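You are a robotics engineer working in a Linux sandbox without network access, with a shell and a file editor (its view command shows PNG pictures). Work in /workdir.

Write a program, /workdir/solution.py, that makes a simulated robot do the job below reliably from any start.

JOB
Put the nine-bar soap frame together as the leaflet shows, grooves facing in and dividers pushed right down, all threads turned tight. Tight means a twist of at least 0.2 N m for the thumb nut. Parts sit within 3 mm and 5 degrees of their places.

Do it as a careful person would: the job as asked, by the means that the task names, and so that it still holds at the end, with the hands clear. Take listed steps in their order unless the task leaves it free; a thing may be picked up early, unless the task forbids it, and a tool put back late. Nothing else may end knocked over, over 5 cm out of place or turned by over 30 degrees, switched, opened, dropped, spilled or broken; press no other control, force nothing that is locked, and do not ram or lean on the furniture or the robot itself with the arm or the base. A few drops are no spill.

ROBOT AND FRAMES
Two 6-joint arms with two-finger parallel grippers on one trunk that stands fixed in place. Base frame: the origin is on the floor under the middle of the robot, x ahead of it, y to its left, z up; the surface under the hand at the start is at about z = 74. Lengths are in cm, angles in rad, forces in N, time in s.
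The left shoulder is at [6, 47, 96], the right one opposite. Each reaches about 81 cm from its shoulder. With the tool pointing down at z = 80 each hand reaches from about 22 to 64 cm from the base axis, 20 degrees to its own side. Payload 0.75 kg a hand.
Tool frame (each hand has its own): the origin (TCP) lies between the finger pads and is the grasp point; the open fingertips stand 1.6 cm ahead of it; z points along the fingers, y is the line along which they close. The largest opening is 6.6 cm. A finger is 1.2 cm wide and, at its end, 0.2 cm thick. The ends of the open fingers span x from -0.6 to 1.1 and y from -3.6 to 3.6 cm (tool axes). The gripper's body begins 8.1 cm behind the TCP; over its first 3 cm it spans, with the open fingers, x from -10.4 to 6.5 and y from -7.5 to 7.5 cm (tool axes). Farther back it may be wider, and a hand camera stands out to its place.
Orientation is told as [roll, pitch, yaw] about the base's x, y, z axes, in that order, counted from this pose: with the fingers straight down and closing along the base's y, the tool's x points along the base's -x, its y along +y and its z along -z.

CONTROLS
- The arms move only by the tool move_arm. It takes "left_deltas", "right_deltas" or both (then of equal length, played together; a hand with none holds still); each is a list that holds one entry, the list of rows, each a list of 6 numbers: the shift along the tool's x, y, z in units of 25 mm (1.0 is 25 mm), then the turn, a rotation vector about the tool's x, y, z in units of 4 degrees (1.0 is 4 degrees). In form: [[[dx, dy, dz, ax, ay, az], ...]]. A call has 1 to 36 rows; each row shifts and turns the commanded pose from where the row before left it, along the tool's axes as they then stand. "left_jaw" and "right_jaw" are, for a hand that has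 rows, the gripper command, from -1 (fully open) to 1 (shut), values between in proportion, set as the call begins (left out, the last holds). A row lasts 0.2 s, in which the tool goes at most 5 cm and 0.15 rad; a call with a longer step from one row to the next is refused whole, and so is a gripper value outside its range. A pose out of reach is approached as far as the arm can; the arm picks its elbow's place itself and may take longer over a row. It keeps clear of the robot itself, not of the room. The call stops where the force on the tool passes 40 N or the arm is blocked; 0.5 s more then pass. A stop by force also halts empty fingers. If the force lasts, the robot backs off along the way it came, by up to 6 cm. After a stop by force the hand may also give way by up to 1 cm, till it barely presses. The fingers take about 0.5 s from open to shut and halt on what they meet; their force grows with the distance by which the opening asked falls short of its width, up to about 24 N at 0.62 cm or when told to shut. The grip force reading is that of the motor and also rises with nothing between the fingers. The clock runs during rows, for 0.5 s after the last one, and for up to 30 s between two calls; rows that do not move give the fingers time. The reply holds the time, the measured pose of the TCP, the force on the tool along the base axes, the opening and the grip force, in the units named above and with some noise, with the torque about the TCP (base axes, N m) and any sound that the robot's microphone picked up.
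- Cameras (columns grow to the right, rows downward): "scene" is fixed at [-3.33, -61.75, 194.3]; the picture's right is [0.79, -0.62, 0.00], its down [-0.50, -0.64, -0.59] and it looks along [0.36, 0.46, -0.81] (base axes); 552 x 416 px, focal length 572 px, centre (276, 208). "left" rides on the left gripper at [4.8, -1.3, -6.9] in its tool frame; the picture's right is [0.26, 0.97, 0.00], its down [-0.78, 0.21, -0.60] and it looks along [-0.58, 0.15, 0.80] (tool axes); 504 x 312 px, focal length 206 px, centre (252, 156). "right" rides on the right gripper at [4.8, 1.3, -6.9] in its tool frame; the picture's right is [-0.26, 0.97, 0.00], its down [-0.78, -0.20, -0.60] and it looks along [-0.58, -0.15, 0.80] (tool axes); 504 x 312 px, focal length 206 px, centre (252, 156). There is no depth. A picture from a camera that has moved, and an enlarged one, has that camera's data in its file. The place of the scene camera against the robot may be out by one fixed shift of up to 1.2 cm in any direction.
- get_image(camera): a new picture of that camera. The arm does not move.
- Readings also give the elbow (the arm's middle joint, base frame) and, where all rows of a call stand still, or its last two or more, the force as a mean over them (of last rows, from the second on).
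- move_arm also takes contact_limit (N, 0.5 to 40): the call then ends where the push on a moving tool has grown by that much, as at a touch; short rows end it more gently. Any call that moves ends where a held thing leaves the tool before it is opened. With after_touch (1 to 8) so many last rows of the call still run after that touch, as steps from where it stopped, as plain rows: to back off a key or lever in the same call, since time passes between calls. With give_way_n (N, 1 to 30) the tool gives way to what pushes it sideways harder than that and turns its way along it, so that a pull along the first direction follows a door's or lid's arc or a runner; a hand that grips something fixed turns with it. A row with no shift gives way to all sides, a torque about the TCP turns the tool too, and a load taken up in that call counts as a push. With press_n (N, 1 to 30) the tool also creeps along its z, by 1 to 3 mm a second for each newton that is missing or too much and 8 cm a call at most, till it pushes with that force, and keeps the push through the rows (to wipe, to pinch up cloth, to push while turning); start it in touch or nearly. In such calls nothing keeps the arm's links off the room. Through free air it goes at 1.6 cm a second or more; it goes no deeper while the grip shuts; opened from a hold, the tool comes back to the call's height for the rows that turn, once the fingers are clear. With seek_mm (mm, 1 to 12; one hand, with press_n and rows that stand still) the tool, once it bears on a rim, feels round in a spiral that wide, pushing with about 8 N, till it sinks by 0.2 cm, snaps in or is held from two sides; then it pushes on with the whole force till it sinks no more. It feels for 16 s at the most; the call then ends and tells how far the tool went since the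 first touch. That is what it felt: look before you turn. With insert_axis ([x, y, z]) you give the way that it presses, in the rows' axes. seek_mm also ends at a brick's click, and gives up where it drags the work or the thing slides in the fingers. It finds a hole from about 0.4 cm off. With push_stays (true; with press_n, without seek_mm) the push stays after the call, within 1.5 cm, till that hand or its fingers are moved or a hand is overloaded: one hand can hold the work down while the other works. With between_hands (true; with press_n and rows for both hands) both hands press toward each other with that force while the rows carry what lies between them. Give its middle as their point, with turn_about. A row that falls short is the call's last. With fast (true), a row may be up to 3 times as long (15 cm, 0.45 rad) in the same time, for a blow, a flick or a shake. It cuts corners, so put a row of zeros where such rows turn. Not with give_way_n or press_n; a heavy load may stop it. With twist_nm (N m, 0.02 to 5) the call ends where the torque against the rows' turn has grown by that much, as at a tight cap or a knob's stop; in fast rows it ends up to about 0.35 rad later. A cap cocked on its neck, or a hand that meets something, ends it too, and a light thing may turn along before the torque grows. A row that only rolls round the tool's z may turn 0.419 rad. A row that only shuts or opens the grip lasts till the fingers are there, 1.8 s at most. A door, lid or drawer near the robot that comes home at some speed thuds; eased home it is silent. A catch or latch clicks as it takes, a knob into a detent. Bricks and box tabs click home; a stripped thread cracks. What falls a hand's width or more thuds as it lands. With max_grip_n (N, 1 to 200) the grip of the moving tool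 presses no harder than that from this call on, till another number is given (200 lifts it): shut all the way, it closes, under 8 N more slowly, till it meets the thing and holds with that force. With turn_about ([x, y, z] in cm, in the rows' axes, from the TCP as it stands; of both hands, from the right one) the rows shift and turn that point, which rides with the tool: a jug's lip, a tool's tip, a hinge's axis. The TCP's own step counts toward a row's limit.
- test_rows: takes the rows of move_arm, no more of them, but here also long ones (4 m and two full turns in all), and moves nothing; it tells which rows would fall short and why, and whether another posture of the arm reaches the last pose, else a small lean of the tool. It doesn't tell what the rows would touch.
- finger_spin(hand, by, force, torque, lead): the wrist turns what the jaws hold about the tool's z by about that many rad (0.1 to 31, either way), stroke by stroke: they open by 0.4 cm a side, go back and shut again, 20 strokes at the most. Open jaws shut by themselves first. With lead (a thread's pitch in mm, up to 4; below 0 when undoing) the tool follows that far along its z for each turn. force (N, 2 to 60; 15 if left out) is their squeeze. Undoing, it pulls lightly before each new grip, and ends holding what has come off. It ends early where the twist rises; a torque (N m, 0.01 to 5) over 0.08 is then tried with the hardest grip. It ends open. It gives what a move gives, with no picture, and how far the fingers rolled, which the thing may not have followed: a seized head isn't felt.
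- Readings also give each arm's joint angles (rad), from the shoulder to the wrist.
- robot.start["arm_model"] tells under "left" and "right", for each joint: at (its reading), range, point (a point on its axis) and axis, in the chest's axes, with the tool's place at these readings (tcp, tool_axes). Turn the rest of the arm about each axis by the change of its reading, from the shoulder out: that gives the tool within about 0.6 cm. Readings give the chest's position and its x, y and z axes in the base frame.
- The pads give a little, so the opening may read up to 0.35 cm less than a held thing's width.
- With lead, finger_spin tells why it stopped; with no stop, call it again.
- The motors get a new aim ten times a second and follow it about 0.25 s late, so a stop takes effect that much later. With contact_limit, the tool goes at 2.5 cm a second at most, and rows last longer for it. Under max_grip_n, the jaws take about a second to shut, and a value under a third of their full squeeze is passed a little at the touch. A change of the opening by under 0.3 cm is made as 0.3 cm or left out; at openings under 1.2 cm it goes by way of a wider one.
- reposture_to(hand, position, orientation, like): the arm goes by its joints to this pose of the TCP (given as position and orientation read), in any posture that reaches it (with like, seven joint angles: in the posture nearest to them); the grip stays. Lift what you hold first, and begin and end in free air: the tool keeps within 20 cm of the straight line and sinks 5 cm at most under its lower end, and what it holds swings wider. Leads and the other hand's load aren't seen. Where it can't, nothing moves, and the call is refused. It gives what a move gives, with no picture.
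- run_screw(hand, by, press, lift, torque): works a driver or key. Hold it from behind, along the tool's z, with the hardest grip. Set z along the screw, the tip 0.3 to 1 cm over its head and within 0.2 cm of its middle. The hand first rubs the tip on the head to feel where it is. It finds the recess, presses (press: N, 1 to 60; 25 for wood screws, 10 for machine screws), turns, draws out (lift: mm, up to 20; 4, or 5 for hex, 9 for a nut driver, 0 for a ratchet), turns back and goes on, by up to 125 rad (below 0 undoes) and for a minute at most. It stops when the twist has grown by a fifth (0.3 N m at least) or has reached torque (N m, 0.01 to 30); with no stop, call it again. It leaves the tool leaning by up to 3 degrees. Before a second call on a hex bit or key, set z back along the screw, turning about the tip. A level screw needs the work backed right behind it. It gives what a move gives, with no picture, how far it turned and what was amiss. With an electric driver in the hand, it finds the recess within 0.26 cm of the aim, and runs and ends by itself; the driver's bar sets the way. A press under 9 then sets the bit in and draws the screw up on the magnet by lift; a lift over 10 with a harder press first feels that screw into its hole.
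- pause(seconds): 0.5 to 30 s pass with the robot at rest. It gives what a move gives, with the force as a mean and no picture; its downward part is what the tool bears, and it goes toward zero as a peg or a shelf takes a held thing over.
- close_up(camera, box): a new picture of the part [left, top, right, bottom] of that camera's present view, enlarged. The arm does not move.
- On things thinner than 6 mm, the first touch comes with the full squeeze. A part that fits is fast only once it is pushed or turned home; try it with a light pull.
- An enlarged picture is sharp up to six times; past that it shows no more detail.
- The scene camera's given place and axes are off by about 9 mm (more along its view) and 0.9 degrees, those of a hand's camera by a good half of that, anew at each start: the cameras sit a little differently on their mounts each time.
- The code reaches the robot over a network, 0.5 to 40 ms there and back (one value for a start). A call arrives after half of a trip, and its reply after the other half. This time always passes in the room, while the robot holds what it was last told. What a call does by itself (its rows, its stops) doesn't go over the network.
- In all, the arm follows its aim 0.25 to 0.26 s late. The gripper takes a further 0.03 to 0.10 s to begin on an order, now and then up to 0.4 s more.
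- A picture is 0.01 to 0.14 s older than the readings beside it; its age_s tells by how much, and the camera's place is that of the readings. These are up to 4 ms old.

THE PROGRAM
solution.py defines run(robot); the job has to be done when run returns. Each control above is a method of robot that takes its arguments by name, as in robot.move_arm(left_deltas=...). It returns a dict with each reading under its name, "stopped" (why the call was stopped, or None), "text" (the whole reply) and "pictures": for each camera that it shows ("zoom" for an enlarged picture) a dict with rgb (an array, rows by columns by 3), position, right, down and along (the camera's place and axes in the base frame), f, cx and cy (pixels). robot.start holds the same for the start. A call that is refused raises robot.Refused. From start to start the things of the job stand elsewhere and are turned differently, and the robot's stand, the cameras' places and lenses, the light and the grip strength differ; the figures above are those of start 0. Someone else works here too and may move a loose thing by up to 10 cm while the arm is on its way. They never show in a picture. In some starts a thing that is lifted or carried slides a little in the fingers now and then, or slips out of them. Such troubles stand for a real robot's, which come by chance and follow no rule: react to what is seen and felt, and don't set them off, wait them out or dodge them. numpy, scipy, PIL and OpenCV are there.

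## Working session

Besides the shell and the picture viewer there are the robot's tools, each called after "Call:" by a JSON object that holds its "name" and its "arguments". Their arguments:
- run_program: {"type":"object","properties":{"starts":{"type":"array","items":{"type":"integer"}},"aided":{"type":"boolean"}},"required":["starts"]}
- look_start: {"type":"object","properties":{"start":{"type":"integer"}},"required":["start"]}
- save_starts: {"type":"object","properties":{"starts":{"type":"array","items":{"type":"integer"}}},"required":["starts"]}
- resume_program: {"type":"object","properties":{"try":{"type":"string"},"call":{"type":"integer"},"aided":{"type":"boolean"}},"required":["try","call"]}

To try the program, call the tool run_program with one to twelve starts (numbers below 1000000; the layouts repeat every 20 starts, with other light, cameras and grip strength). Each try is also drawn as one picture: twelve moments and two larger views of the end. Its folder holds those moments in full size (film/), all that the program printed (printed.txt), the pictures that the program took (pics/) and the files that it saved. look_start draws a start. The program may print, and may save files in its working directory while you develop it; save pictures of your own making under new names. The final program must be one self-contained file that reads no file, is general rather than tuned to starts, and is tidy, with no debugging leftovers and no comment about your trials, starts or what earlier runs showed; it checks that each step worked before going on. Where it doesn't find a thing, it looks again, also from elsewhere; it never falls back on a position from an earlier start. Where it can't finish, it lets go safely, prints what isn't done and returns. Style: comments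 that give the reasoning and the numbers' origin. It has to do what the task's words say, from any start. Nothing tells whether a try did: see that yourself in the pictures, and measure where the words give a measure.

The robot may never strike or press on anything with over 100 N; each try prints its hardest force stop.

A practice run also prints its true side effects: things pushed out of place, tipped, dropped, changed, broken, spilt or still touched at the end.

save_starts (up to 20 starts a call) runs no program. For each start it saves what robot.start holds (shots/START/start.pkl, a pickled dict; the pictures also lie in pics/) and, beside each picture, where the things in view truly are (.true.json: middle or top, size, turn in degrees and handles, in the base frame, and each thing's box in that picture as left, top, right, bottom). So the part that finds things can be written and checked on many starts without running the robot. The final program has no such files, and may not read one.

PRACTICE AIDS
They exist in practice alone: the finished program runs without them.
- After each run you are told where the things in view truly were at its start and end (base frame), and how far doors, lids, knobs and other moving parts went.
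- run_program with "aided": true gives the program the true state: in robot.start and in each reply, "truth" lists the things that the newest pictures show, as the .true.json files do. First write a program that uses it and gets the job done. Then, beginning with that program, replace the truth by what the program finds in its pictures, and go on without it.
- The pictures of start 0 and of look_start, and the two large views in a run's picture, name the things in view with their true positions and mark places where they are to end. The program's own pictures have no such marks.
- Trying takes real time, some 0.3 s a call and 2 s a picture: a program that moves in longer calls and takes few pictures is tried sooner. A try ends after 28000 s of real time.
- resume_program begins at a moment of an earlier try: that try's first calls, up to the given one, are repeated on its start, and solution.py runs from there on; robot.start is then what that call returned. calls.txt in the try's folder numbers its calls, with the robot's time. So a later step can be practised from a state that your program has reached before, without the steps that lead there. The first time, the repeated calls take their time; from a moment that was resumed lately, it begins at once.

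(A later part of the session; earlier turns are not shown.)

```bash
cd /workdir && cat src/d_arm.py src/e_cell.py
```

```text
# ---------------------------------------------------------------------------------------------
# The arms: where a hand truly is, and how to bring it to a pose against the joints' friction
# ---------------------------------------------------------------------------------------------

JOINTS = [0, 1, 3, 4, 5, 6]                 # the third reading is a dummy
JOINT_AXES = np.array([Z, Y, Y, Z, Y, Z])   # with the arm stretched straight up
WIDEST = 6.6
DOWN = np.diag([-1.0, 1.0, -1.0])           # the tool's axes where the orientation reads zero
# How far each joint trails its aim while it moves, as read against commanded poses.
SLACK = np.array([2.5, 19.0, 6.0, 2.5, 3.5, 3.5]) * 1e-3
STILL = 0.25 * SLACK      # a joint that is to move less than this gets only a part of its lead
# With the elbow straighter than this, the friction holds the hand a centimetre off in height.
LEAST_ELBOW = 0.62
# The readings are off by degrees, mostly in the wrist; beyond fixed offsets little is left.
JOINT_DOUBT = np.array([1.2, 1.2, 1.5, 2.5, 2.5, 2.5]) * DEG
HAND_DOUBT = doubt(0.05, 0.15)


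def camera_pose(picture):
    axes = np.array([picture['right'], picture['down'], picture['along']]).T
    return pose(picture['position'], Rotation.from_matrix(axes).as_matrix())


class Linkage(Body):
    """The six joints from shoulder to TCP. What is unknown about them is an offset of each reading."""

    def __init__(self, model, parent):
        super().__init__('linkage', parent=parent)
        shoulder, elbow, wrist = (np.array(model['point'][k]) for k in (1, 3, 5))
        self.upper, self.fore, self.tip = norm(elbow - shoulder), norm(wrist - elbow), norm(model['tcp'] - wrist)
        self.bend = model['at'][3] - np.arccos((elbow - shoulder) @ (wrist - elbow) / self.upper / self.fore)
        elbow = self.upper * np.array([np.sin(self.bend), 0, np.cos(self.bend)])
        self.links = np.array([0 * Z, 0 * Z, elbow, self.fore * Z, 0 * Z, 0 * Z])
        # One arm is the other's mirror image: its rolling joints count the other way.
        self.signs = np.where(JOINT_AXES[:, 2] > 0, np.sign(model['axis'][0][2]), 1.0)
        self.limits = np.sort(np.array(model['range'])[JOINTS] * self.signs[:, None], axis=1)
        self.read, self.offsets = np.zeros(6), np.zeros(6)

    def frames(self, q):
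        frames = [np.eye(4)]
        for link, axis, angle in zip(self.links, JOINT_AXES, q):
            frames.append(frames[-1] @ pose(link, turn(axis * angle)))
        return frames[1:] + [frames[-1] @ pose(self.tip * Z)]

    def forward(self, q):
        return self.frames(q)[-1]

    def backward(self, T):
        """Joint angles for a pose, elbow up and wrist bent down; beyond reach, the elbow comes out straight."""
        wrist = T[:3, 3] - self.tip * T[:3, 2]
        elbow = np.arccos(np.clip((wrist @ wrist - self.upper ** 2 - self.fore ** 2) / (2 * self.upper * self.fore), -1, 1))
        swing = np.arctan2(wrist[1], wrist[0])
        lean = (np.arctan2(norm(wrist[:2]), wrist[2])
                - np.arctan2(self.fore * np.sin(elbow), self.upper + self.fore * np.cos(elbow)))
        R = turn(-Y * (lean + elbow)) @ turn(-Z * swing) @ T[:3, :3]
        return np.array([swing, lean - self.bend, elbow + self.bend, np.arctan2(R[1, 2], R[0, 2]),
                         np.arccos(np.clip(R[2, 2], -1, 1)), np.arctan2(R[2, 1], -R[2, 0])])

    def state(self):
        return self.offsets

    def restate(self, state, step):
        self.offsets = state + step
        self.local = self.forward(self.read + self.offsets)

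    def twists(self):
        *frames, T = self.frames(self.read + self.offsets)
        axes = np.array([F[:3, :3] @ axis for F, axis in zip(frames, JOINT_AXES)])
        shifts = np.cross(axes, T[:3, 3] - np.array([F[:3, 3] for F in frames]))
        return np.c_[shifts @ T[:3, :3], axes @ T[:3, :3]].T


class Arm:
    def __init__(self, name, start, belief):
        self.name, self.belief = name, belief
        model = start['arm_model'][name]
        chest = pose(start['chest position'], np.array(start['chest axes']).T)
        self.shoulder = chest @ pose(model['point'][1])
        self.mount = Body('mount', self.shoulder)
        self.side = np.sign(self.mount.at[1])
        self.linkage = Linkage(model, self.mount)
        self.tool = Body('tool', parent=self.linkage)
        self.hand = Body('hand', parent=self.tool)
        self.fingers = [Body(kind, parent=self.hand) for kind in ('finger+', 'finger-')]
        self.links = [Body('link', parent=self.mount) for _ in range(2)]
        self.bodies = [self.hand] + self.fingers + self.links
        self.turret = Body('turret', self.shoulder)
        for body, doubts in ((self.mount, doubt(0.2, 0.2)), (self.linkage, JOINT_DOUBT),
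                             (self.tool, doubt(0.15, 0.6)), (self.hand, HAND_DOUBT)):
            belief.reset(body, doubts)
        self.take(start)
        self.aim = self.q
        self.camera_as_read = inverse(self.hand.T) @ camera_pose(start['pictures'][name])
        self.camera = Body('camera', self.camera_as_read, self.hand)
        belief.reset(self.camera, doubt(0.35, 0.5))
        self.held, self.grip, self.hold = None, None, 0.0     # what it holds, how, and at what opening
        self.goal, self.failures = None, []                   # the hand pose now worked at, and those that went wrong

    @property
    def q(self):
        return self.linkage.read

    def read_pose(self, reply):
        """The TCP as read, from the shoulder. Orientation and joint angles are each noisy, so both are used."""
        axes = Rotation.from_euler('xyz', reply[self.name + '_orientation']).as_matrix() @ DOWN
        T = inverse(self.shoulder) @ pose(reply[self.name + '_position'], axes)
        by_joints = self.linkage.forward(np.array(reply[self.name + '_joint angles'])[JOINTS] * self.linkage.signs)
        return T @ pose(rotation=turn(0.4 * step_between(T, by_joints)[3:]))

    def take(self, reply):
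        self.width, self.torque = reply[self.name + '_grip_width'], np.array(reply[self.name + '_ft_torque'])
        self.move_to(self.read_pose(reply))

    def take_picture(self, picture):
        """A picture's camera pose is free of noise, which makes it the better reading."""
        self.move_to(inverse(self.shoulder) @ camera_pose(picture) @ inverse(self.camera_as_read))

    def move_to(self, T):
        """The part of the hand's error that no offset explains fades as the arm travels."""
        q = self.linkage.backward(T)
        kept = np.exp(-norm(q - self.q) / 0.8)
        self.belief.loosen(self.hand, HAND_DOUBT * np.sqrt(1 - kept ** 2), kept)
        self.hand.local = step_pose(kept * step_between(np.eye(4), self.hand.local))
        self.stand(q, self.width)

    def stand(self, q, width):
        """Sets the models of hand, links and fingers to these readings."""
        self.linkage.read, self.width = q, width
        self.linkage.restate(self.linkage.offsets, 0.0)
        frames = self.linkage.frames(q + self.linkage.offsets)
        self.links[0].local, self.links[1].local = frames[1] @ pose(rotation=turn(Y * self.linkage.bend)), frames[2]
        for finger, side in zip(self.fingers, (1, -1)):
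            finger.local = pose(side * width / 2 * Y)

    def pose_at(self, q):
        return self.mount.T @ self.linkage.forward(q + self.linkage.offsets) @ self.tool.local @ self.hand.local

    def joints_for(self, T):
        """The readings at which the hand truly has this pose."""
        flange = inverse(self.mount.T) @ T @ inverse(self.tool.local @ self.hand.local)
        return self.linkage.backward(flange) - self.linkage.offsets

    def margin(self, q):
        """How far (rad) the nearest limit is; the wrist has to stay bent so that it doesn't flip."""
        low, high = self.linkage.limits.T
        return min(np.min(q - low) - 0.05, np.min(high - q) - 0.05, q[2] - LEAST_ELBOW, q[4] - 0.2, 2.0 - abs(q[3]))

    def within_reach(self, T):
        """The pose, drawn level toward the shoulder if the arm would be too straight there."""
        links = self.linkage
        longest = abs(links.upper + links.fore * np.exp(1j * (LEAST_ELBOW + 0.03 + links.offsets[2] - links.bend)))
        wrist = T[:3, 3] - links.tip * T[:3, 2] - self.mount.at
        beyond = norm(wrist[:2]) - np.sqrt(max(longest ** 2 - wrist[2] ** 2, 1.0))
        return shifted(T, -max(beyond, 0) * unit(wrist * (1, 1, 0)))

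    def gap_at(self, q, obstacles, width=None, table=True, loaded=True):
        """The least distance from the arm, and from what it holds, to obstacles if it stood at q."""
        with posed([(self, q, self.width if width is None else width)]):
            movers = [self.hand] + self.fingers + ([self.held] if self.held and loaded else [])
            obstacles = [body for body in obstacles if body not in movers + self.links]
            least = gap(self.links, [body for body in obstacles if body is not self.turret], table)
            return gap(movers, obstacles, table, least)

    def path_to(self, T, pace):
        start = self.hand.T
        shift, turning = T[:3, 3] - start[:3, 3], step_between(start, T)[3:]
        count = int(max(norm(shift) / pace, norm(turning) / 0.07)) + 1
        return [self.joints_for(pose(start[:3, 3] + share * shift, start[:3, :3] @ turn(share * turning)))
                for share in eased(count)]

    def aims_along(self, path):
        """Aims that lead each moving joint by its slack.

        The first only takes the slack up. The last gives it back, as a joint left under tension creeps on.
        """
        aims, at = [], self.q
        lead = np.zeros(6)
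        for q in path:
            way = np.clip((q - at) / STILL, -1, 1)
            lead = lead + way * SLACK - np.abs(way) * lead
            aims += [q + lead] if aims else [at + lead, q + lead]
            at = q
        return aims + [aims[-1], at]

    def rows_to(self, aims, fast):
        """The rows of move_arm, each with the aim that it ends at; steps over a row's limits are split."""
        rows, last = [], self.aim
        for aim in aims:
            step = step_between(self.linkage.forward(last), self.linkage.forward(aim))
            n = int(max(norm(step[:3]) / 4.5, norm(step[3:]) / (0.4 if fast else 0.135))) + 1
            between = np.linspace(last, aim, n + 1)
            for a, b in zip(between, between[1:]):
                step = step_between(self.linkage.forward(a), self.linkage.forward(b))
                rows.append(((step / np.repeat((2.5, 4 * DEG), 3)).tolist(), b))
            last = aim
        return rows


# ---------------------------------------------------------------------------------------------
# The robot at its table: moving and looking
# ---------------------------------------------------------------------------------------------

PARKED = np.array([-0.25, -0.25, 1.85, 0.0, 1.54, 0.0])    # hand down, 30 cm out and 25 cm over the table
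CLEARANCES = (2.2, 1.2)     # wanted and least: on its way the hand strays from its path by up to a centimetre
FITTING = 0.55      # of the marks of a thing that is there, 0.75 to 0.95 lie on an edge; by chance, under 0.4


class Trouble(Exception):
    """A step didn't work out; the text says what was seen or felt."""


class Lost(Trouble):
    def __init__(self, part):
        super().__init__(f'a {part.kind} is not where it was')
        self.part = part


def sight(azimuth, dip):
    return np.array([np.cos(azimuth) * np.cos(dip), np.sin(azimuth) * np.cos(dip), -np.sin(dip)])


def eased(count):
    """Shares of a way that start and end slowly, so that nothing swings."""
    return (1 - np.cos(np.linspace(0, np.pi, count + 1)[1:])) / 2


class Cell:
    def __init__(self, robot):
        self.robot, self.belief = robot, Belief()
        self.arms = [Arm(name, robot.start, self.belief) for name in ('left', 'right')]
        self.scene_camera = Body('camera', camera_pose(robot.start['pictures']['scene']))
        self.belief.reset(self.scene_camera, doubt((0.8, 0.8, 1.2), 0.8))
        self.cameras = {arm.camera: arm.name for arm in self.arms} | {self.scene_camera: 'scene'}
        self.lenses = {camera: View(robot.start['pictures'][name], camera) for camera, name in self.cameras.items()}
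        self.things, self.keep_off, self.backdrop = [], [], []
        self.trunk = [Body('platform')] + [arm.turret for arm in self.arms]

    def other(self, arm):
        return self.arms[arm is self.arms[0]]

    @property
    def scene(self):
        return self.things + self.arms[0].bodies + self.arms[1].bodies + self.trunk + self.backdrop

    @property
    def obstacles(self):
        return [body for body in self.scene if body not in self.backdrop] + self.keep_off

    def call(self, control, **arguments):
        try:
            reply = getattr(self.robot, control)(**arguments)
        except self.robot.Refused as refusal:
            raise Trouble(f'the robot refused a call: {refusal}') from refusal
        if 'left_joint angles' in reply:
            for arm in self.arms:
                arm.take(reply)
        return reply

    def play(self, aims, widths=(), rest=1, fast=False):
        """Runs one or both arms through their aims. Gives the reason if the robot stopped on the way."""
        rows = {arm: arm.rows_to(own, fast) for arm, own in aims.items()}
        count = max(map(len, rows.values())) + rest
        for arm, own in rows.items():
            own += [([0.0] * 6, own[-1][1] if own else arm.aim)] * (count - len(own))
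        for first in range(0, count, 36):
            arguments = {arm.name + '_deltas': [[row for row, _ in own[first:first + 36]]] for arm, own in rows.items()}
            for arm, width in dict(widths).items():
                arguments[arm.name + '_jaw'] = float(np.clip(1 - 2 * width / WIDEST, -1, 1))
            stopped = self.call('move_arm', **arguments, fast=fast)['stopped']
            for arm, own in rows.items():
                arm.aim = arm.q if stopped else own[first:first + 36][-1][1]
            if stopped:
                return stopped
        return None

    def follow(self, paths, widths=(), fast=False):
        """Leads arms along paths of joint angles through free air."""
        stopped = self.play({arm: arm.aims_along(path) for arm, path in paths.items()}, widths, 0, fast)
        if stopped:
            raise Trouble(f'the arm was stopped: {stopped}')
        for arm in paths:
            # The robot's own aim can't be read. Where the arm comes to rest tells what it must be.
            arm.aim = arm.aim + 0.6 * (arm.q - arm.aim)

    def line(self, arm, T, pace=1.5, widths=()):
        """Moves the hand straight to a pose, by pace cm a row."""
        self.follow({arm: arm.path_to(T, pace)}, widths)

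    def settle(self, arm, T, within=0.1):
        """Corrects till the hand is at a pose, to so many cm sideways; height and turn matter less."""
        for _ in range(6):
            miss = step_between(shifted(np.eye(4), arm.hand.at), pose(T[:3, 3], T[:3, :3] @ arm.hand.T[:3, :3].T))
            if norm(miss[:2]) < within and abs(miss[2]) < 2.2 * within and norm(miss[3:]) < 0.1 * within:
                break
            self.follow({arm: [arm.joints_for(T)]})
        if norm(miss[:2]) > 0.5 or abs(miss[2]) > 1.0:
            raise Trouble(f'the {arm.name} hand stays {norm(miss[:3]):.1f} cm short of {np.round(T[:3, 3])}')

    def jaws(self, arm, width):
        self.play({arm: []}, {arm: width}, rest=4)

    def route(self, arm, T, height):
        """Joint angles along a way up to a height, across and down to a pose; None if the arm can't follow it.

        The hand turns about the vertical, so that a held thing stays level, the way round that its wrist allows.
        """
        start = arm.hand.T
        change = Rotation.from_matrix(T[:3, :3] @ start[:3, :3].T).as_quat()
        short = wrap(2 * np.arctan2(change[2], change[3]))
        tilt = turn_of(turn(-Z * short) @ T[:3, :3] @ start[:3, :3].T)
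        a, d = start[:3, 3], T[:3, 3]
        b, c = (np.r_[p[:2], max(p[2], height)] for p in (a, d))
        for yaw in (short, short - np.copysign(2 * np.pi, short)):
            legs = np.array([norm(b - a) / 2.0, max(norm(c - b) / 3.0, np.hypot(yaw, norm(tilt)) / 0.09), norm(d - c) / 2.0])
            knots = np.r_[0, np.cumsum(legs + 1e-6)]
            path = []
            for along in eased(int(knots[-1]) + 2) * knots[-1]:
                share = np.interp(along, knots, (0, 0, 1, 1))
                place = [np.interp(along, knots, column) for column in np.array([a, b, c, d]).T]
                axes = turn(Z * yaw * share) @ turn(tilt * share) @ start[:3, :3]
                path.append(arm.joints_for(arm.within_reach(pose(place, axes))))
            smooth = np.abs(np.diff([arm.q] + path, axis=0)).max() < 0.6
            if smooth and min(map(arm.margin, path)) > min(arm.margin(arm.q), 0) - 0.03:
                return path
        return None

    def is_clear(self, arm, path, ends, clearance):
        """Whether the arm and its load keep a clearance all along a path, or less only above its tight ends.

        Each test tells how far nothing can be hit, and the next one is made there.
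        """
        path = np.array([arm.q] + path)
        poses = [arm.pose_at(q) for q in path]
        shifts = np.diff([T[:3, 3] for T in poses], axis=0)
        # Nothing that the hand carries lies more than 15 cm from the TCP.
        swings = 15.0 * np.array([norm(step_between(A, B)[3:]) for A, B in zip(poses, poses[1:])])
        way, across = (np.r_[0, np.cumsum(norm(shifts * axes, axis=1) + swings + 1e-6)] for axes in (1, (1, 1, 0)))
        along = 0.5
        while along < way[-1]:
            done = np.interp(along, way, across)
            needed = min(clearance, *(np.minimum(ends, 0.8) - 0.25 + 0.4 * np.array([done, across[-1] - done])))
            spare = arm.gap_at(np.array([np.interp(along, way, joint) for joint in path.T]), self.obstacles) - needed
            if spare < 0:
                return False
            along += spare + 0.6
        return True

    def clear_way(self, arm, T, clearances=CLEARANCES):
        """The lowest way to a pose that keeps the arm and its load clear; None if there is none."""
        ends = arm.gap_at(arm.q, self.obstacles), arm.gap_at(arm.joints_for(T), self.obstacles)
        lowest = min(arm.hand.at[2], T[2, 3])
        heights = [lowest] + [h for h in TABLE_Z + np.array([12, 15, 18, 21, 25, 31]) if h > lowest]
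        for clearance, height in itertools.product(clearances, heights) if ends[1] > 0 else ():
            path = self.route(arm, T, height)
            if path and self.is_clear(arm, path, ends, clearance):
                return path
        return None

    def travel(self, arm, T, widths=()):
        """Takes the hand to a pose. The other arm makes room if it has to; failing that, both draw back first."""
        other = self.other(arm)
        path = self.clear_way(arm, T, CLEARANCES[:1])
        if not path or not other.held and min(arm.gap_at(q, other.bodies, table=False) for q in path[::-3]) < 3.0:
            if not other.held:
                self.park(other)
            path = self.clear_way(arm, T)
        for parked in (arm, other):
            if not path and self.park(parked):
                path = self.clear_way(arm, T)
        if not path:
            raise Trouble(f'the {arm.name} arm has no clear way to {np.round(T[:3, 3])}')
        self.follow({arm: path}, widths)

    def park(self, arm):
        """Draws an arm back and up on its own side, with the wrist in the middle of its range. Gives whether it moved."""
        q = PARKED * (arm.side, 1, 1, 1, 1, 1)
        T = shifted(arm.hand.T, arm.pose_at(q)[:3, 3] - arm.hand.at) if arm.held else arm.pose_at(q)
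        if norm(step_between(arm.hand.T, T) * (1, 1, 1, 10, 10, 10)) < 3.0:
            return False
        path = self.clear_way(arm, T)
        # Where the wrist can't follow a straight way, the hand backs out a little and goes on by the joints.
        for out in () if path else (12.0 * Z, -8.0 * arm.hand.T[:3, 2], 8.0 * arm.side * Y, 0 * Z):
            way = arm.path_to(arm.within_reach(shifted(arm.hand.T, out)), 2.0)
            way += list(way[-1] + np.outer(eased(int(np.abs(q - way[-1]).max() / 0.07) + 2), q - way[-1]))
            if not path and self.is_clear(arm, way, (arm.gap_at(arm.q, self.obstacles), 5.0), CLEARANCES[1]):
                path = way
        if path:
            self.follow({arm: path})
        return bool(path)

    def picture(self, camera, points=None):
        """A picture, enlarged to the points if any are given; None where they are out of view."""
        name = self.cameras[camera]
        if points is None:
            picture = self.call('get_image', camera=name)['pictures'][name]
        else:
            lens = self.lenses[camera]
            in_camera = apply(inverse(camera.T), points)
            pixels = lens.pixels(in_camera[in_camera[:, 2] > 2.0])
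            if not lens.inside(pixels).any():
                return None
            pixels = pixels[lens.inside(pixels, -20)]
            low, high = np.maximum(pixels.min(0) - 5, 0), np.minimum(pixels.max(0) + 5, lens.size)
            half = lens.size * np.clip(np.max((high - low) / lens.size), 1 / 6, 1) / 2
            middle = np.clip((low + high) / 2, half, lens.size - half)
            picture = self.call('close_up', camera=name, box=np.r_[middle - half, middle + half].tolist())['pictures']['zoom']
        for arm in self.arms:
            if arm.camera is camera:
                arm.take_picture(picture)
        return View(picture, camera, self.stance())

    def stance(self):
        return [(arm, arm.q, arm.width) for arm in self.arms]

    def with_load(self, body, but=()):
        """A body and the things that sit in it."""
        return [body] + [thing for thing in self.things if thing.parent is body and thing not in but]

    def fit(self, views, subjects=()):
        """Fits everything to some pictures. Gives the support of each subject that is in view.

        What doesn't fit is left out of the update, so that it can't drag the rest along.
        """
        bodies = self.things + [finger for arm in self.arms for finger in arm.fingers if any(
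            view.camera is arm.camera and view.stance[self.arms.index(arm)][2] > 6.4 for view in views)]
        before = self.belief.saved()
        marked = self.belief.update(views, bodies, self.scene)
        groups = {body: self.with_load(body, subjects) for body in bodies}
        supports = {body: support(marked, group) for body, group in groups.items()}
        misfits = [body for body, own in supports.items() if own.count and own.share < FITTING]
        if any(body in subjects or supports[body].count > 30 for body in misfits):
            self.belief.restore(before)
            strays = [thing for body in misfits for thing in groups[body]]
            self.belief.update(views, [body for body in bodies if body not in strays], self.scene)
        return {body: supports[body] for body in subjects if supports[body].count >= 12}

    def vantage(self, arm, target, distance, sights, keep_off=()):
        """The handiest pose that has the target between the open fingertips, seen along one of the sights."""
        eye = arm.camera.local[:3, 3]
        line = unit(np.array([0.6, 0, 1.6]) - eye)
        poses = []
        for rank, sight in enumerate(sights):
            nearest = Rotation.align_vectors([sight], [line])[0].as_matrix()
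            for roll in np.arange(0, 360, 20) * DEG:
                axes = turn(sight * roll) @ nearest
                T = pose(target - distance * sight - axes @ eye, axes)
                q = arm.joints_for(T)
                if arm.margin(q) > 0.05:
                    poses.append((0.15 * rank + 2 * (1 + axes[2, 2]) + 0.1 * np.abs(q - arm.q).max(), q, T))
        for _, q, T in sorted(poses, key=lambda entry: entry[0])[:40]:
            if arm.gap_at(q, self.obstacles + list(keep_off), WIDEST) > 2.5:
                return T
        return None
```

```bash
cd /workdir && cat src/f_find.py src/g_grasp.py
```

```text
# ---------------------------------------------------------------------------------------------
# Finding things: their colour tells where to try, their edges decide
# ---------------------------------------------------------------------------------------------

STOCK = {'base': 1, 'long rack': 1, 'short rack': 1, 'side': 2, 'end': 2, 'long divider': 2, 'cross divider': 2,
         'bar': 2, 'nut': 4}
FIXTURES = ('base', 'short rack', 'long rack')
PLATES = ('side', 'end', 'long divider', 'cross divider')
# The racks' slots, across the rack, with what they are made for.
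SLOTS = {'long rack': (('long divider', -2.0), ('long divider', 1.6), ('side', 5.6), ('side', 10.0)),
         'short rack': (('cross divider', -2.0), ('cross divider', 1.6), ('end', 5.6), ('end', 10.0))}
RACK_BOARD = 0.8
HALF_TURN = flat(0, 0, 0, np.pi)
ARMS_REACH = np.array([(15.0, -75.0), (80.0, 75.0)])    # the part of the table worth searching
KIT_RADIUS = 35.0       # parts lie within 25 cm of the middle of a rack or the base, and may be shifted by 10


def rolled(kind, roll):
    """The pose of a thing that is rolled about its length and has its middle at the origin."""
    return pose(rotation=turn(X * roll)) @ pose(-SHAPES[kind].middle)


def middle_height(kind, roll):
    return -apply(rolled(kind, roll), SHAPES[kind].points)[:, 2].min()


class Finder(Cell):
    def __init__(self, robot):
        super().__init__(robot)
        self.front = None

    def all_of(self, *kinds):
        return [body for body in self.things if body.kind in kinds]

    @property
    def base(self):
        return self.all_of('base')[0]

    def add(self, body, doubts, frame=None):
        self.things.append(body)
        self.belief.reset(body, doubts, frame)

    def drop(self, body):
        for thing in self.things:
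            if thing.parent is body:
                thing.hand_to(body.parent)
        self.things.remove(body)
        self.belief.forget(body)

    def chart(self, view):
        """For every second pixel: where it meets the known scene, what that is, and its look against the table's."""
        pixels = np.stack(np.meshgrid(*(np.arange(4.0, n - 4, 2) for n in view.size)), -1)
        depth, tint, _ = view.cast(pixels.reshape(-1, 2), self.scene)
        points = apply(view.camera.T, view.rays(pixels) * depth.reshape(*pixels.shape[:2], 1))
        tint = tint.reshape(pixels.shape[:2])
        looks = sample(view.looks(1.5), pixels)
        searched = np.all((points[..., :2] > ARMS_REACH[0]) & (points[..., :2] < ARMS_REACH[1]), axis=-1) & (tint < FINGER)
        woody = searched & (norm((looks - LOOKS[TABLE]) / LOOK_SPREAD, axis=-1) < 2.2)
        if woody.sum() > 200:
            looks += LOOKS[TABLE] - np.median(looks[woody], axis=0)
        return points, np.where(searched, tint, HIDDEN), looks

    def spots(self, view, kind, height, level=None):
        """Where the middle of a thing could be, going by pixels of its colour that nothing known explains."""
        points, tint, looks = self.chart(view)
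        own = SHAPES[kind].solids[0].tint
        misfit = [np.min([norm((looks - LOOKS[t] - shade * UPRIGHT_SHADE) / LOOK_SPREAD, axis=-1)
                          for shade in (0, 0.5, 1)], axis=0) for t in range(BLACK + 1)]
        mask = (misfit[own] < 3.0) & (misfit[own] < np.minimum(misfit[TABLE], misfit[RACK]))
        if own == BLACK:
            mask = looks[..., 0] < LOOKS[BLACK, 0] + 0.25
        # A patch much broader than the thing is something else, such as the floor.
        eye = view.camera.at
        broad = 0.5 * view.f * norm(SHAPES[kind].size[1:]) / norm(points - eye, axis=-1)
        inward = cv2.distanceTransform(mask.astype(np.uint8), cv2.DIST_L2, 3)
        apart = cv2.distanceTransform((inward < broad).astype(np.uint8), cv2.DIST_L2, 3)
        mask &= (apart > 1.5 * broad) & (tint != HIDDEN) & (misfit[own] < np.choose(np.minimum(tint, BLACK), misfit))
        if kind == 'base':
            mask &= inward > 0.05 * broad
        if not self.missing(*FIXTURES):
            mask &= np.min([norm(points - body.at, axis=-1) for body in self.all_of(*FIXTURES)], axis=0) < KIT_RADIUS
        points = points[mask]
        rise = height + (0 if level is None else level - points[:, 2:])
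        return points + (eye - points) * rise / (eye[2] - points[:, 2:])

    def guesses(self, view, spots, members, period):
        """The best few (score, pose) of a group of things, tried at each spot in every direction."""
        carrier = Body('carrier')
        bodies = [Body(kind, T, carrier) for kind, T in members]
        length = max(body.shape.size[0] for body in bodies)
        found = []
        cells = np.floor(spots / (*[min(2 * length, 12.0)] * 2, 1.5))
        for cell in np.unique(cells, axis=0):
            near = spots[(cells == cell).all(1)]
            if len(near) < 4:
                continue
            middle = np.median(near, axis=0)
            pixel = norm(middle - view.camera.at) / view.f
            pitch = max(1.5 * pixel, length / 40)
            near = near[np.unique(np.round(near[:, :2] / pitch), axis=0, return_index=True)[1]]
            turns = np.arange(-15 * DEG, 15 * DEG, 2 * pitch / length)
            for yaw in np.arange(0, period - 0.01, 30 * DEG):
                carrier.local = flat(*middle, yaw)
                steps = np.zeros((len(near), len(turns), 6))
                steps[..., :3], steps[..., 5] = apply(inverse(carrier.T), near)[:, None], turns
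                steps = steps.reshape(-1, 6)
                merits, count = step_merits(view, bodies, self.scene + bodies, carrier, steps, pitch / pixel)
                # Few marks fit anywhere by chance, so each score is thinned by some that count as misses.
                found += distinct([(merits[k] / (count + 8), carrier.local @ step_pose(steps[k]))
                                   for k in np.argsort(-merits)[:40]], 0.3, length)[:2]
        return found

    def tally(self, views, bodies):
        """For each picture, how many marks of the bodies fit and how many there are."""
        rows = np.zeros((len(views), 2))
        for row, view in zip(rows, views):
            with posed(view.stance):
                marks = Marks(view, bodies, self.scene)
                if marks.count:
                    marks.search(3 * marks.errors() + 2)
                    row[:] = marks.hits().sum(), marks.count
        return rows.T

    def merits(self, views, bodies, mover, steps, blur):
        """For each step of a mover that carries the bodies, how well they fit the pictures, blurred by so many cm."""
        merits, count = np.zeros(len(steps)), 15
        for view in views:
            with posed(view.stance):
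                pixels = np.clip(blur * view.f / norm(mover.at - view.camera.at), 1.5, 8.0)
                own, n = step_merits(view, bodies, self.scene + [b for b in bodies if b not in self.things], mover, steps, pixels)
            merits, count = merits + own, count + n
        return merits / count

    def fit_all(self, views, subjects=()):
        for view in views:
            with posed(view.stance):
                self.fit(view, subjects)

    def try_out(self, views, group, doubts, frame=None):
        """Fits new bodies to the pictures and takes them out again. Gives their share of fitting marks, and the state."""
        before = self.belief.saved()
        for body, own in zip(group, doubts):
            self.add(body, own, frame)
        for view in views:
            with posed(view.stance):
                state = self.belief.saved()
                marks = self.belief.update(view, group, self.scene)
                if marks and marks.support(group).share < 0.4:
                    self.belief.restore(state)
        hits, count = self.tally(views, group)
        share = hits.sum() / (count.sum() + 10)
        others = [body for body in self.things if body not in group]
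        # A real thing shows in two pictures, and rests on something without sinking into it.
        if np.sum((hits > 0.5 * count) & (hits >= 6)) < min(len(views), 2) or abs(gap(group, others, True, 1.0)) > 0.5:
            share = 0.0
        if self.verbose: print('   ', group[0].kind, hits, count, round(share, 2), group[0].middle, group[0].T[:3, 2], yaw_of(group[0].T) / DEG)
        state = self.belief.saved()
        for body in group[::-1]:
            self.things.remove(body)
            self.belief.forget(body)
        self.belief.restore(before)
        return share, group, state

    def adopt(self, group, state):
        for body in group:
            self.add(body, doubt(1, 1))
        self.belief.restore(state)

    def find_fixture(self, views, kind):
        """Looks for the base, or for a rack with the plates in it; the cameras may still be degrees off."""
        plates = [(plate, flat(0, y, RACK_BOARD) @ HALF_TURN) for plate, y in SLOTS.get(kind, ())]
        key, centre = (plates[0][0], apply(plates[0][1], SHAPES[plates[0][0]].middle)) if plates else (kind, 1.9 * Z)
        members = [(name, pose(-centre) @ T) for name, T in [(kind, np.eye(4))] + plates]
        doubts = [doubt((2.5, 2.5, 0.01), (0.02, 0.02, 5.0))] + [doubt((0.15, 0.05, 0.02), (1.0, 0.05, 0.3))] * len(plates)
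        for view in views:
            with posed(view.stance):
                spots = self.spots(view, key, centre[2], TABLE_Z)
                guesses = self.guesses(view, spots, members, 2 * np.pi if plates else np.pi)
            for score, T in distinct(guesses, 0.3, 0)[:2]:
                fixture = Body(kind, T @ members[0][1])
                group = [fixture] + [Body(name, U, fixture) for name, U in plates]
                share, group, state = self.try_out(self.best_views(views, fixture, view), group, doubts)
                if share > FITTING:
                    return self.adopt(group, state)

    def refind(self, views, fixture):
        """Looks for the base or a rack, with all that sits in it, as far round its last place as it may have been pushed."""
        group, start, before = self.with_load(fixture), fixture.T, self.belief.saved()
        steps = grid((11.0, 0.6), (11.0, 0.6), 0, 0, 0, (36 * DEG, 3 * DEG))
        merits = self.merits(views, group, fixture, steps, 0.35)
        trials = [(FITTING, before)]
        for _, T in distinct([(merits[k], start @ step_pose(steps[k])) for k in np.argsort(-merits)[:300]], 0, 0)[:4]:
            self.belief.restore(before)
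            fixture.put(T)
            self.belief.reset(fixture, doubt((0.7, 0.7, 0.01), (0.02, 0.02, 3.0)))
            self.fit_all(views, [fixture])
            hits, count = self.tally(views, group)
            trials.append((hits.sum() / (count.sum() + 10), self.belief.saved()))
        self.note('refind', fixture.kind, [round(trial[0], 2) for trial in trials])
        self.belief.restore(max(trials, key=lambda trial: trial[0])[1])

    def best_views(self, views, body, first=None):
        """The few pictures that show most of a body."""
        self.things.append(body)
        count = self.tally(views, [body])[1] + [1000 * (view is first) for view in views]
        self.things.remove(body)
        return [views[k] for k in np.argsort(-count)[:4] if count[k] >= 6]

    def how_it_lies(self, views, kind, middle):
        """Tries the ways that a part can lie about a level frame at its middle; the plainest that fits well is taken."""
        if kind == 'nut':
            ways = [(yaw, roll) for roll, count in ((180, 1), (40, 4), (90, 4)) for yaw in np.arange(count) * 90]
        else:
            ways = [(0, roll) for roll in ((30, -30, 90, 60, -60) if kind == 'bar' else (90, -90, 45, -45, 180))]
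        trials = []
        for yaw, roll in [(0, 0), (0, 0)] + ways:
            tilts = (12 if kind == 'bar' else 20, 20 if kind == 'nut' else 4) if trials else (1.0, 0.3)
            body = Body(kind, middle @ flat(0, 0, 0, yaw * DEG) @ rolled(kind, roll * DEG))
            share, *found = self.try_out(views, [body], [doubt(0.7, (*tilts, 3))], body.T @ pose(body.shape.middle, turn(-X * roll * DEG)))
            trials.append((share - 0.07 * bool(trials), *found))
            if share > 0.78:
                break
        return max(trials, key=lambda trial: trial[0])

    def polish(self, views, body, carrier):
        """Slides a guess along its length and along the first picture's line of sight, to where all pictures agree."""
        length = body.shape.size[0]
        with posed(views[0].stance):
            ray = unit(apply(inverse(carrier.T), views[0].camera.at))
        for slide in (0.45 * length, 0.08 * length):
            steps = grid((slide, 0.5), (0.3, 0.3), (1.2, 0.4), 0, 0, (0.5 / length, 0.5 / length))
            steps[:, :3] = steps[:, :3] * (1, 1, 0) + steps[:, 2:3] * ray
            merits = self.merits(views, [body], carrier, steps, 0.25)
            carrier.local = carrier.local @ step_pose(steps[merits.argmax()])
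        return merits.max()

    def find_parts(self, views, kind):
        """Looks for the missing parts of one kind, however they lie. Each has to fit in two pictures or more."""
        guesses, polished = [], []
        length = SHAPES[kind].size[0]
        for view, roll in itertools.product(views, (0, 90 * DEG) if kind in PLATES else (0,)):
            with posed(view.stance):
                spots = self.spots(view, kind, middle_height(kind, roll))
                found = self.guesses(view, spots, [(kind, rolled(kind, roll))], 0.1 if kind == 'nut' else np.pi)
            guesses += [(score, T, view, roll) for score, T in found]
        for _, T, view, roll in distinct(guesses, 0.3, length)[:12]:
            carrier = Body('carrier', T)
            body = Body(kind, rolled(kind, roll), carrier)
            showing = self.best_views(views, body, view)
            if len(showing) > 1:
                polished.append((self.polish(showing, body, carrier), carrier.T, showing))
        doubtful = []
        for score, T, showing in distinct(polished, 0.33, length)[:STOCK[kind] + 3]:
            if self.verbose: print('  guess', kind, round(score, 2), T[:3, 3])
            if self.missing(kind) and gap([Body(kind, T @ rolled(kind, 0))], self.all_of(kind), enough=0.0) > -0.3:
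                share, group, state = self.how_it_lies(showing, kind, T)
                if share > 0.78:
                    self.adopt(group, state)
                elif share > 0.5:
                    doubtful.append((share, group[0], showing))
        # Those that fit less well count only when nothing better turns up.
        for _, body, showing in sorted(doubtful, key=lambda entry: -entry[0]):
            if self.missing(kind) and gap([body], self.all_of(kind), enough=0.0) > -0.3:
                self.add(body, doubt(0.2, (4.0, 2.0, 1.0)))
                self.fit_all(showing)

    def find_front(self, views):
        """The x of the table's front edge before the base: the line with wood behind it and dark before it."""
        base, = self.all_of('base')
        xs, slants, ys = np.arange(12.0, base.at[0] - 8, 0.25), np.arange(-8, 9) * DEG, np.arange(-30.0, 31)
        x, slant, y = np.meshgrid(xs, slants, ys, indexing='ij')
        line = np.stack([x + slant * y, y + base.at[1], TABLE_Z + 0 * x], -1).reshape(-1, len(ys), 3)
        votes = np.zeros(len(line))
        for view in views:
            with posed(view.stance):
                pixels = [view.project(line + X * side) for side in (0.6, -0.6)]
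            behind, before = (look_of(sample(view.rgb, own)) for own in pixels)
            woody = norm(((behind - LOOKS[TABLE]) / LOOK_SPREAD), axis=-1) < 3
            votes += np.sum(np.clip(behind[..., 0] - before[..., 0], 0, 0.5) * woody * view.inside(pixels[0]) * view.inside(pixels[1]), axis=1)
        self.front = x.reshape(len(line), -1)[votes.argmax(), 0]
        if self.verbose: print('front', self.front, votes.max(), slant.reshape(len(line), -1)[votes.argmax(), 0] / DEG)

    def missing(self, *kinds):
        return [kind for kind in kinds or STOCK if len(self.all_of(kind)) < STOCK[kind]]

    def take_stock(self, views):
        """Finds what is missing in these pictures."""
        for kind in self.missing(*FIXTURES):
            self.find_fixture(views, kind)
            self.fit_all(views)
        for kind in self.missing(*PLATES, 'bar', 'nut'):
            self.find_parts(views, kind)


def distinct(guesses, least, length):
    """The (score, pose, ...) entries over a score, best first, without those that lie on a better one."""
    kept, extent = [], np.array([max(length / 3, 1.5), 1.5, 3.0])
    for guess in sorted(guesses, key=lambda guess: -guess[0]):
        if guess[0] > least and all(norm((guess[1][:3, 3] - other[1][:3, 3]) @ other[1][:3, :3] / extent) > 1 for other in kept):
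            kept.append(guess)
    return kept


# ---------------------------------------------------------------------------------------------
# Grips, and the places where the parts belong
# ---------------------------------------------------------------------------------------------

TIP = 1.55          # the fingertips, where the V-shaped fingers bear, lie this far ahead of the TCP
TIP_X = 0.35        # and the middle of their edge this far toward the camera

# Seats in the base's frame. Each wall's grooves (its +y) face the middle.
SEATS = {
    'side': [flat(0, -8.05, 1.6), flat(0, 8.05, 1.6, np.pi)],
    'end': [flat(10.45, 0, 1.6, np.pi / 2), flat(-10.45, 0, 1.6, -np.pi / 2)],
    'long divider': [flat(0, y, 2.0) for y in span(2.55)],
    'cross divider': [flat(x, 0, 2.0, np.pi / 2) for x in span(3.35)],
    'bar': [flat(0, y, 6.2) for y in span(8.05)],
    'nut': [flat(x, y, 7.4) for x in span(11.8) for y in span(8.05)]}


# How far over its seat a part's foot meets the posts, grooves or studs that guide it.
ENTRY = {'side': 4.6, 'end': 4.6, 'long divider': 4.2, 'cross divider': 4.2, 'bar': 2.6, 'nut': 1.4}
# Where a part can stand on the frame, as it is by then, to be passed from one arm to the other.
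RELAYS = {'side': [flat(0, y, 2.0, yaw) for y in (0, 3, -3) for yaw in (0, np.pi)],
          'end': [flat(0, y, 2.0, yaw * DEG) for yaw in (0, 40, 140, 180, 220, 320) for y in ((0,) if yaw % 180 else (0, 3, -3))],
          'bar': [flat(0, y, 6.2) for y in (0, 3, -3)],
          'nut': [flat(x, y, 7.4) for x in (0, 4, -4, 7, -7) for y in span(8.05)]}


def alike(kind, T):
    """The poses in which a part looks and works the same as in this one, without turning it over."""
    count = {'side': 1, 'end': 1, 'nut': 12}.get(kind, 2)
    return [T @ flat(0, 0, 0, 2 * np.pi * k / count) for k in range(count)]


class Grip:
    """A way to hold a part: the hand's pose in the part's frame, the width held, and how awkward it is."""

    def __init__(self, tip, toward, closing, lean, width, cost):
        axes = np.array([np.cross(closing, toward), closing, toward]).T @ turn(Y * lean)
        # Leaning lowers one corner of the fingertips' edge, which is 1.2 cm wide.
        self.T = pose(tip - 0.6 * abs(np.sin(lean)) * toward - axes @ (TIP_X, 0, TIP), axes)
        self.toward, self.width, self.cost = toward, width, cost + (lean / (15 * DEG)) ** 2
        self.opening = min(width + 1.4, WIDEST)

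    def as_measured(self, T):
        grip = copy.copy(self)
        grip.T = T
        return grip

    def bodies(self, by, width):
        """Hand and fingers in the part's frame, so many cm short of the grip and open to a width."""
        T = self.backed(by)
        return [Body('hand', T), Body('finger+', T @ pose(width / 2 * Y)), Body('finger-', T @ pose(-width / 2 * Y))]

    def backed(self, by):
        """The hand's pose so many cm short of the grip."""
        return shifted(self.T, -by * self.toward)


def make_grips(kind):
    length, thick, tall = SHAPES[kind].size
    leans = np.array([0, 8, -8, 16, -16, 23, -23, 30, -30]) * DEG
    grips = []
    if kind == 'nut':
        for angle, lean in itertools.product(np.arange(15, 360, 30) * DEG, np.r_[leans, np.array([40, -40, 50, -50]) * DEG]):
            grips.append(Grip(0.55 * Z, -Z, turn(Z * angle) @ Y, lean, 2.6, 0))
    elif kind == 'base':
        for sx, sy, flip, lean in itertools.product((1, -1), (1, -1), (1, -1), leans):
            grips += [Grip(np.array([11.8 * sx, 7.83 * sy, 4.5]), -Z, flip * Y, lean, 3.04, 0),
                      Grip(np.array([11.8 * sx, 7.1 * sy, 4.5]), -Z, flip * X, lean, 1.41, 0)]
        grips = [grip for grip in grips if gap(grip.bodies(0.0, grip.width + 0.8), [Body('base')]) > 0.25]
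    else:
        offsets = [s for s in np.arange(-9, 10) if abs(s) < length / 2 - 1.8]
        for s, lean, flip in itertools.product(offsets, leans, (1, -1)):
            # Far from the middle, the part's weight turns it between the fingertips.
            cost = (s / 3.0) ** 2
            grips.append(Grip(np.array([s, 0, 0.25 if kind == 'bar' else tall - 1.9]), -Z, flip * Y, lean, thick, cost))
            if kind == 'bar':
                # Where a bar leans on something, the lower finger has less room over the table.
                grips.append(Grip(np.array([s, 0, 0.68]), -Z, flip * Y, lean, thick, cost + 2.0))
            # A part that lies on its side is taken edge to edge. It turns more easily there, being thin.
            for side in (1, -1) if abs(s) <= 4 else ():
                depth = thick / 2 - min(0.2 + 0.1 * thick, 0.6 * thick)
                grips.append(Grip(np.array([s, side * depth, tall / 2]), side * Y, flip * Z, lean, tall, 3 * cost))
    return sorted(grips, key=lambda grip: grip.cost)


GRIPS = {kind: make_grips(kind) for kind in (*SEATS, 'base')}
# Poses in the air, between the arms, at which a part that lay on its side can change hands.
MEETINGS = {kind: [flat(x, y, TABLE_Z + 22, yaw) @ rolled(kind, roll) for x, y, yaw, roll in itertools.product(
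    (30, 36), (0, 8, -8), np.arange(0, 360, 30) * DEG, (45 * DEG, -45 * DEG))] for kind in SEATS}
```

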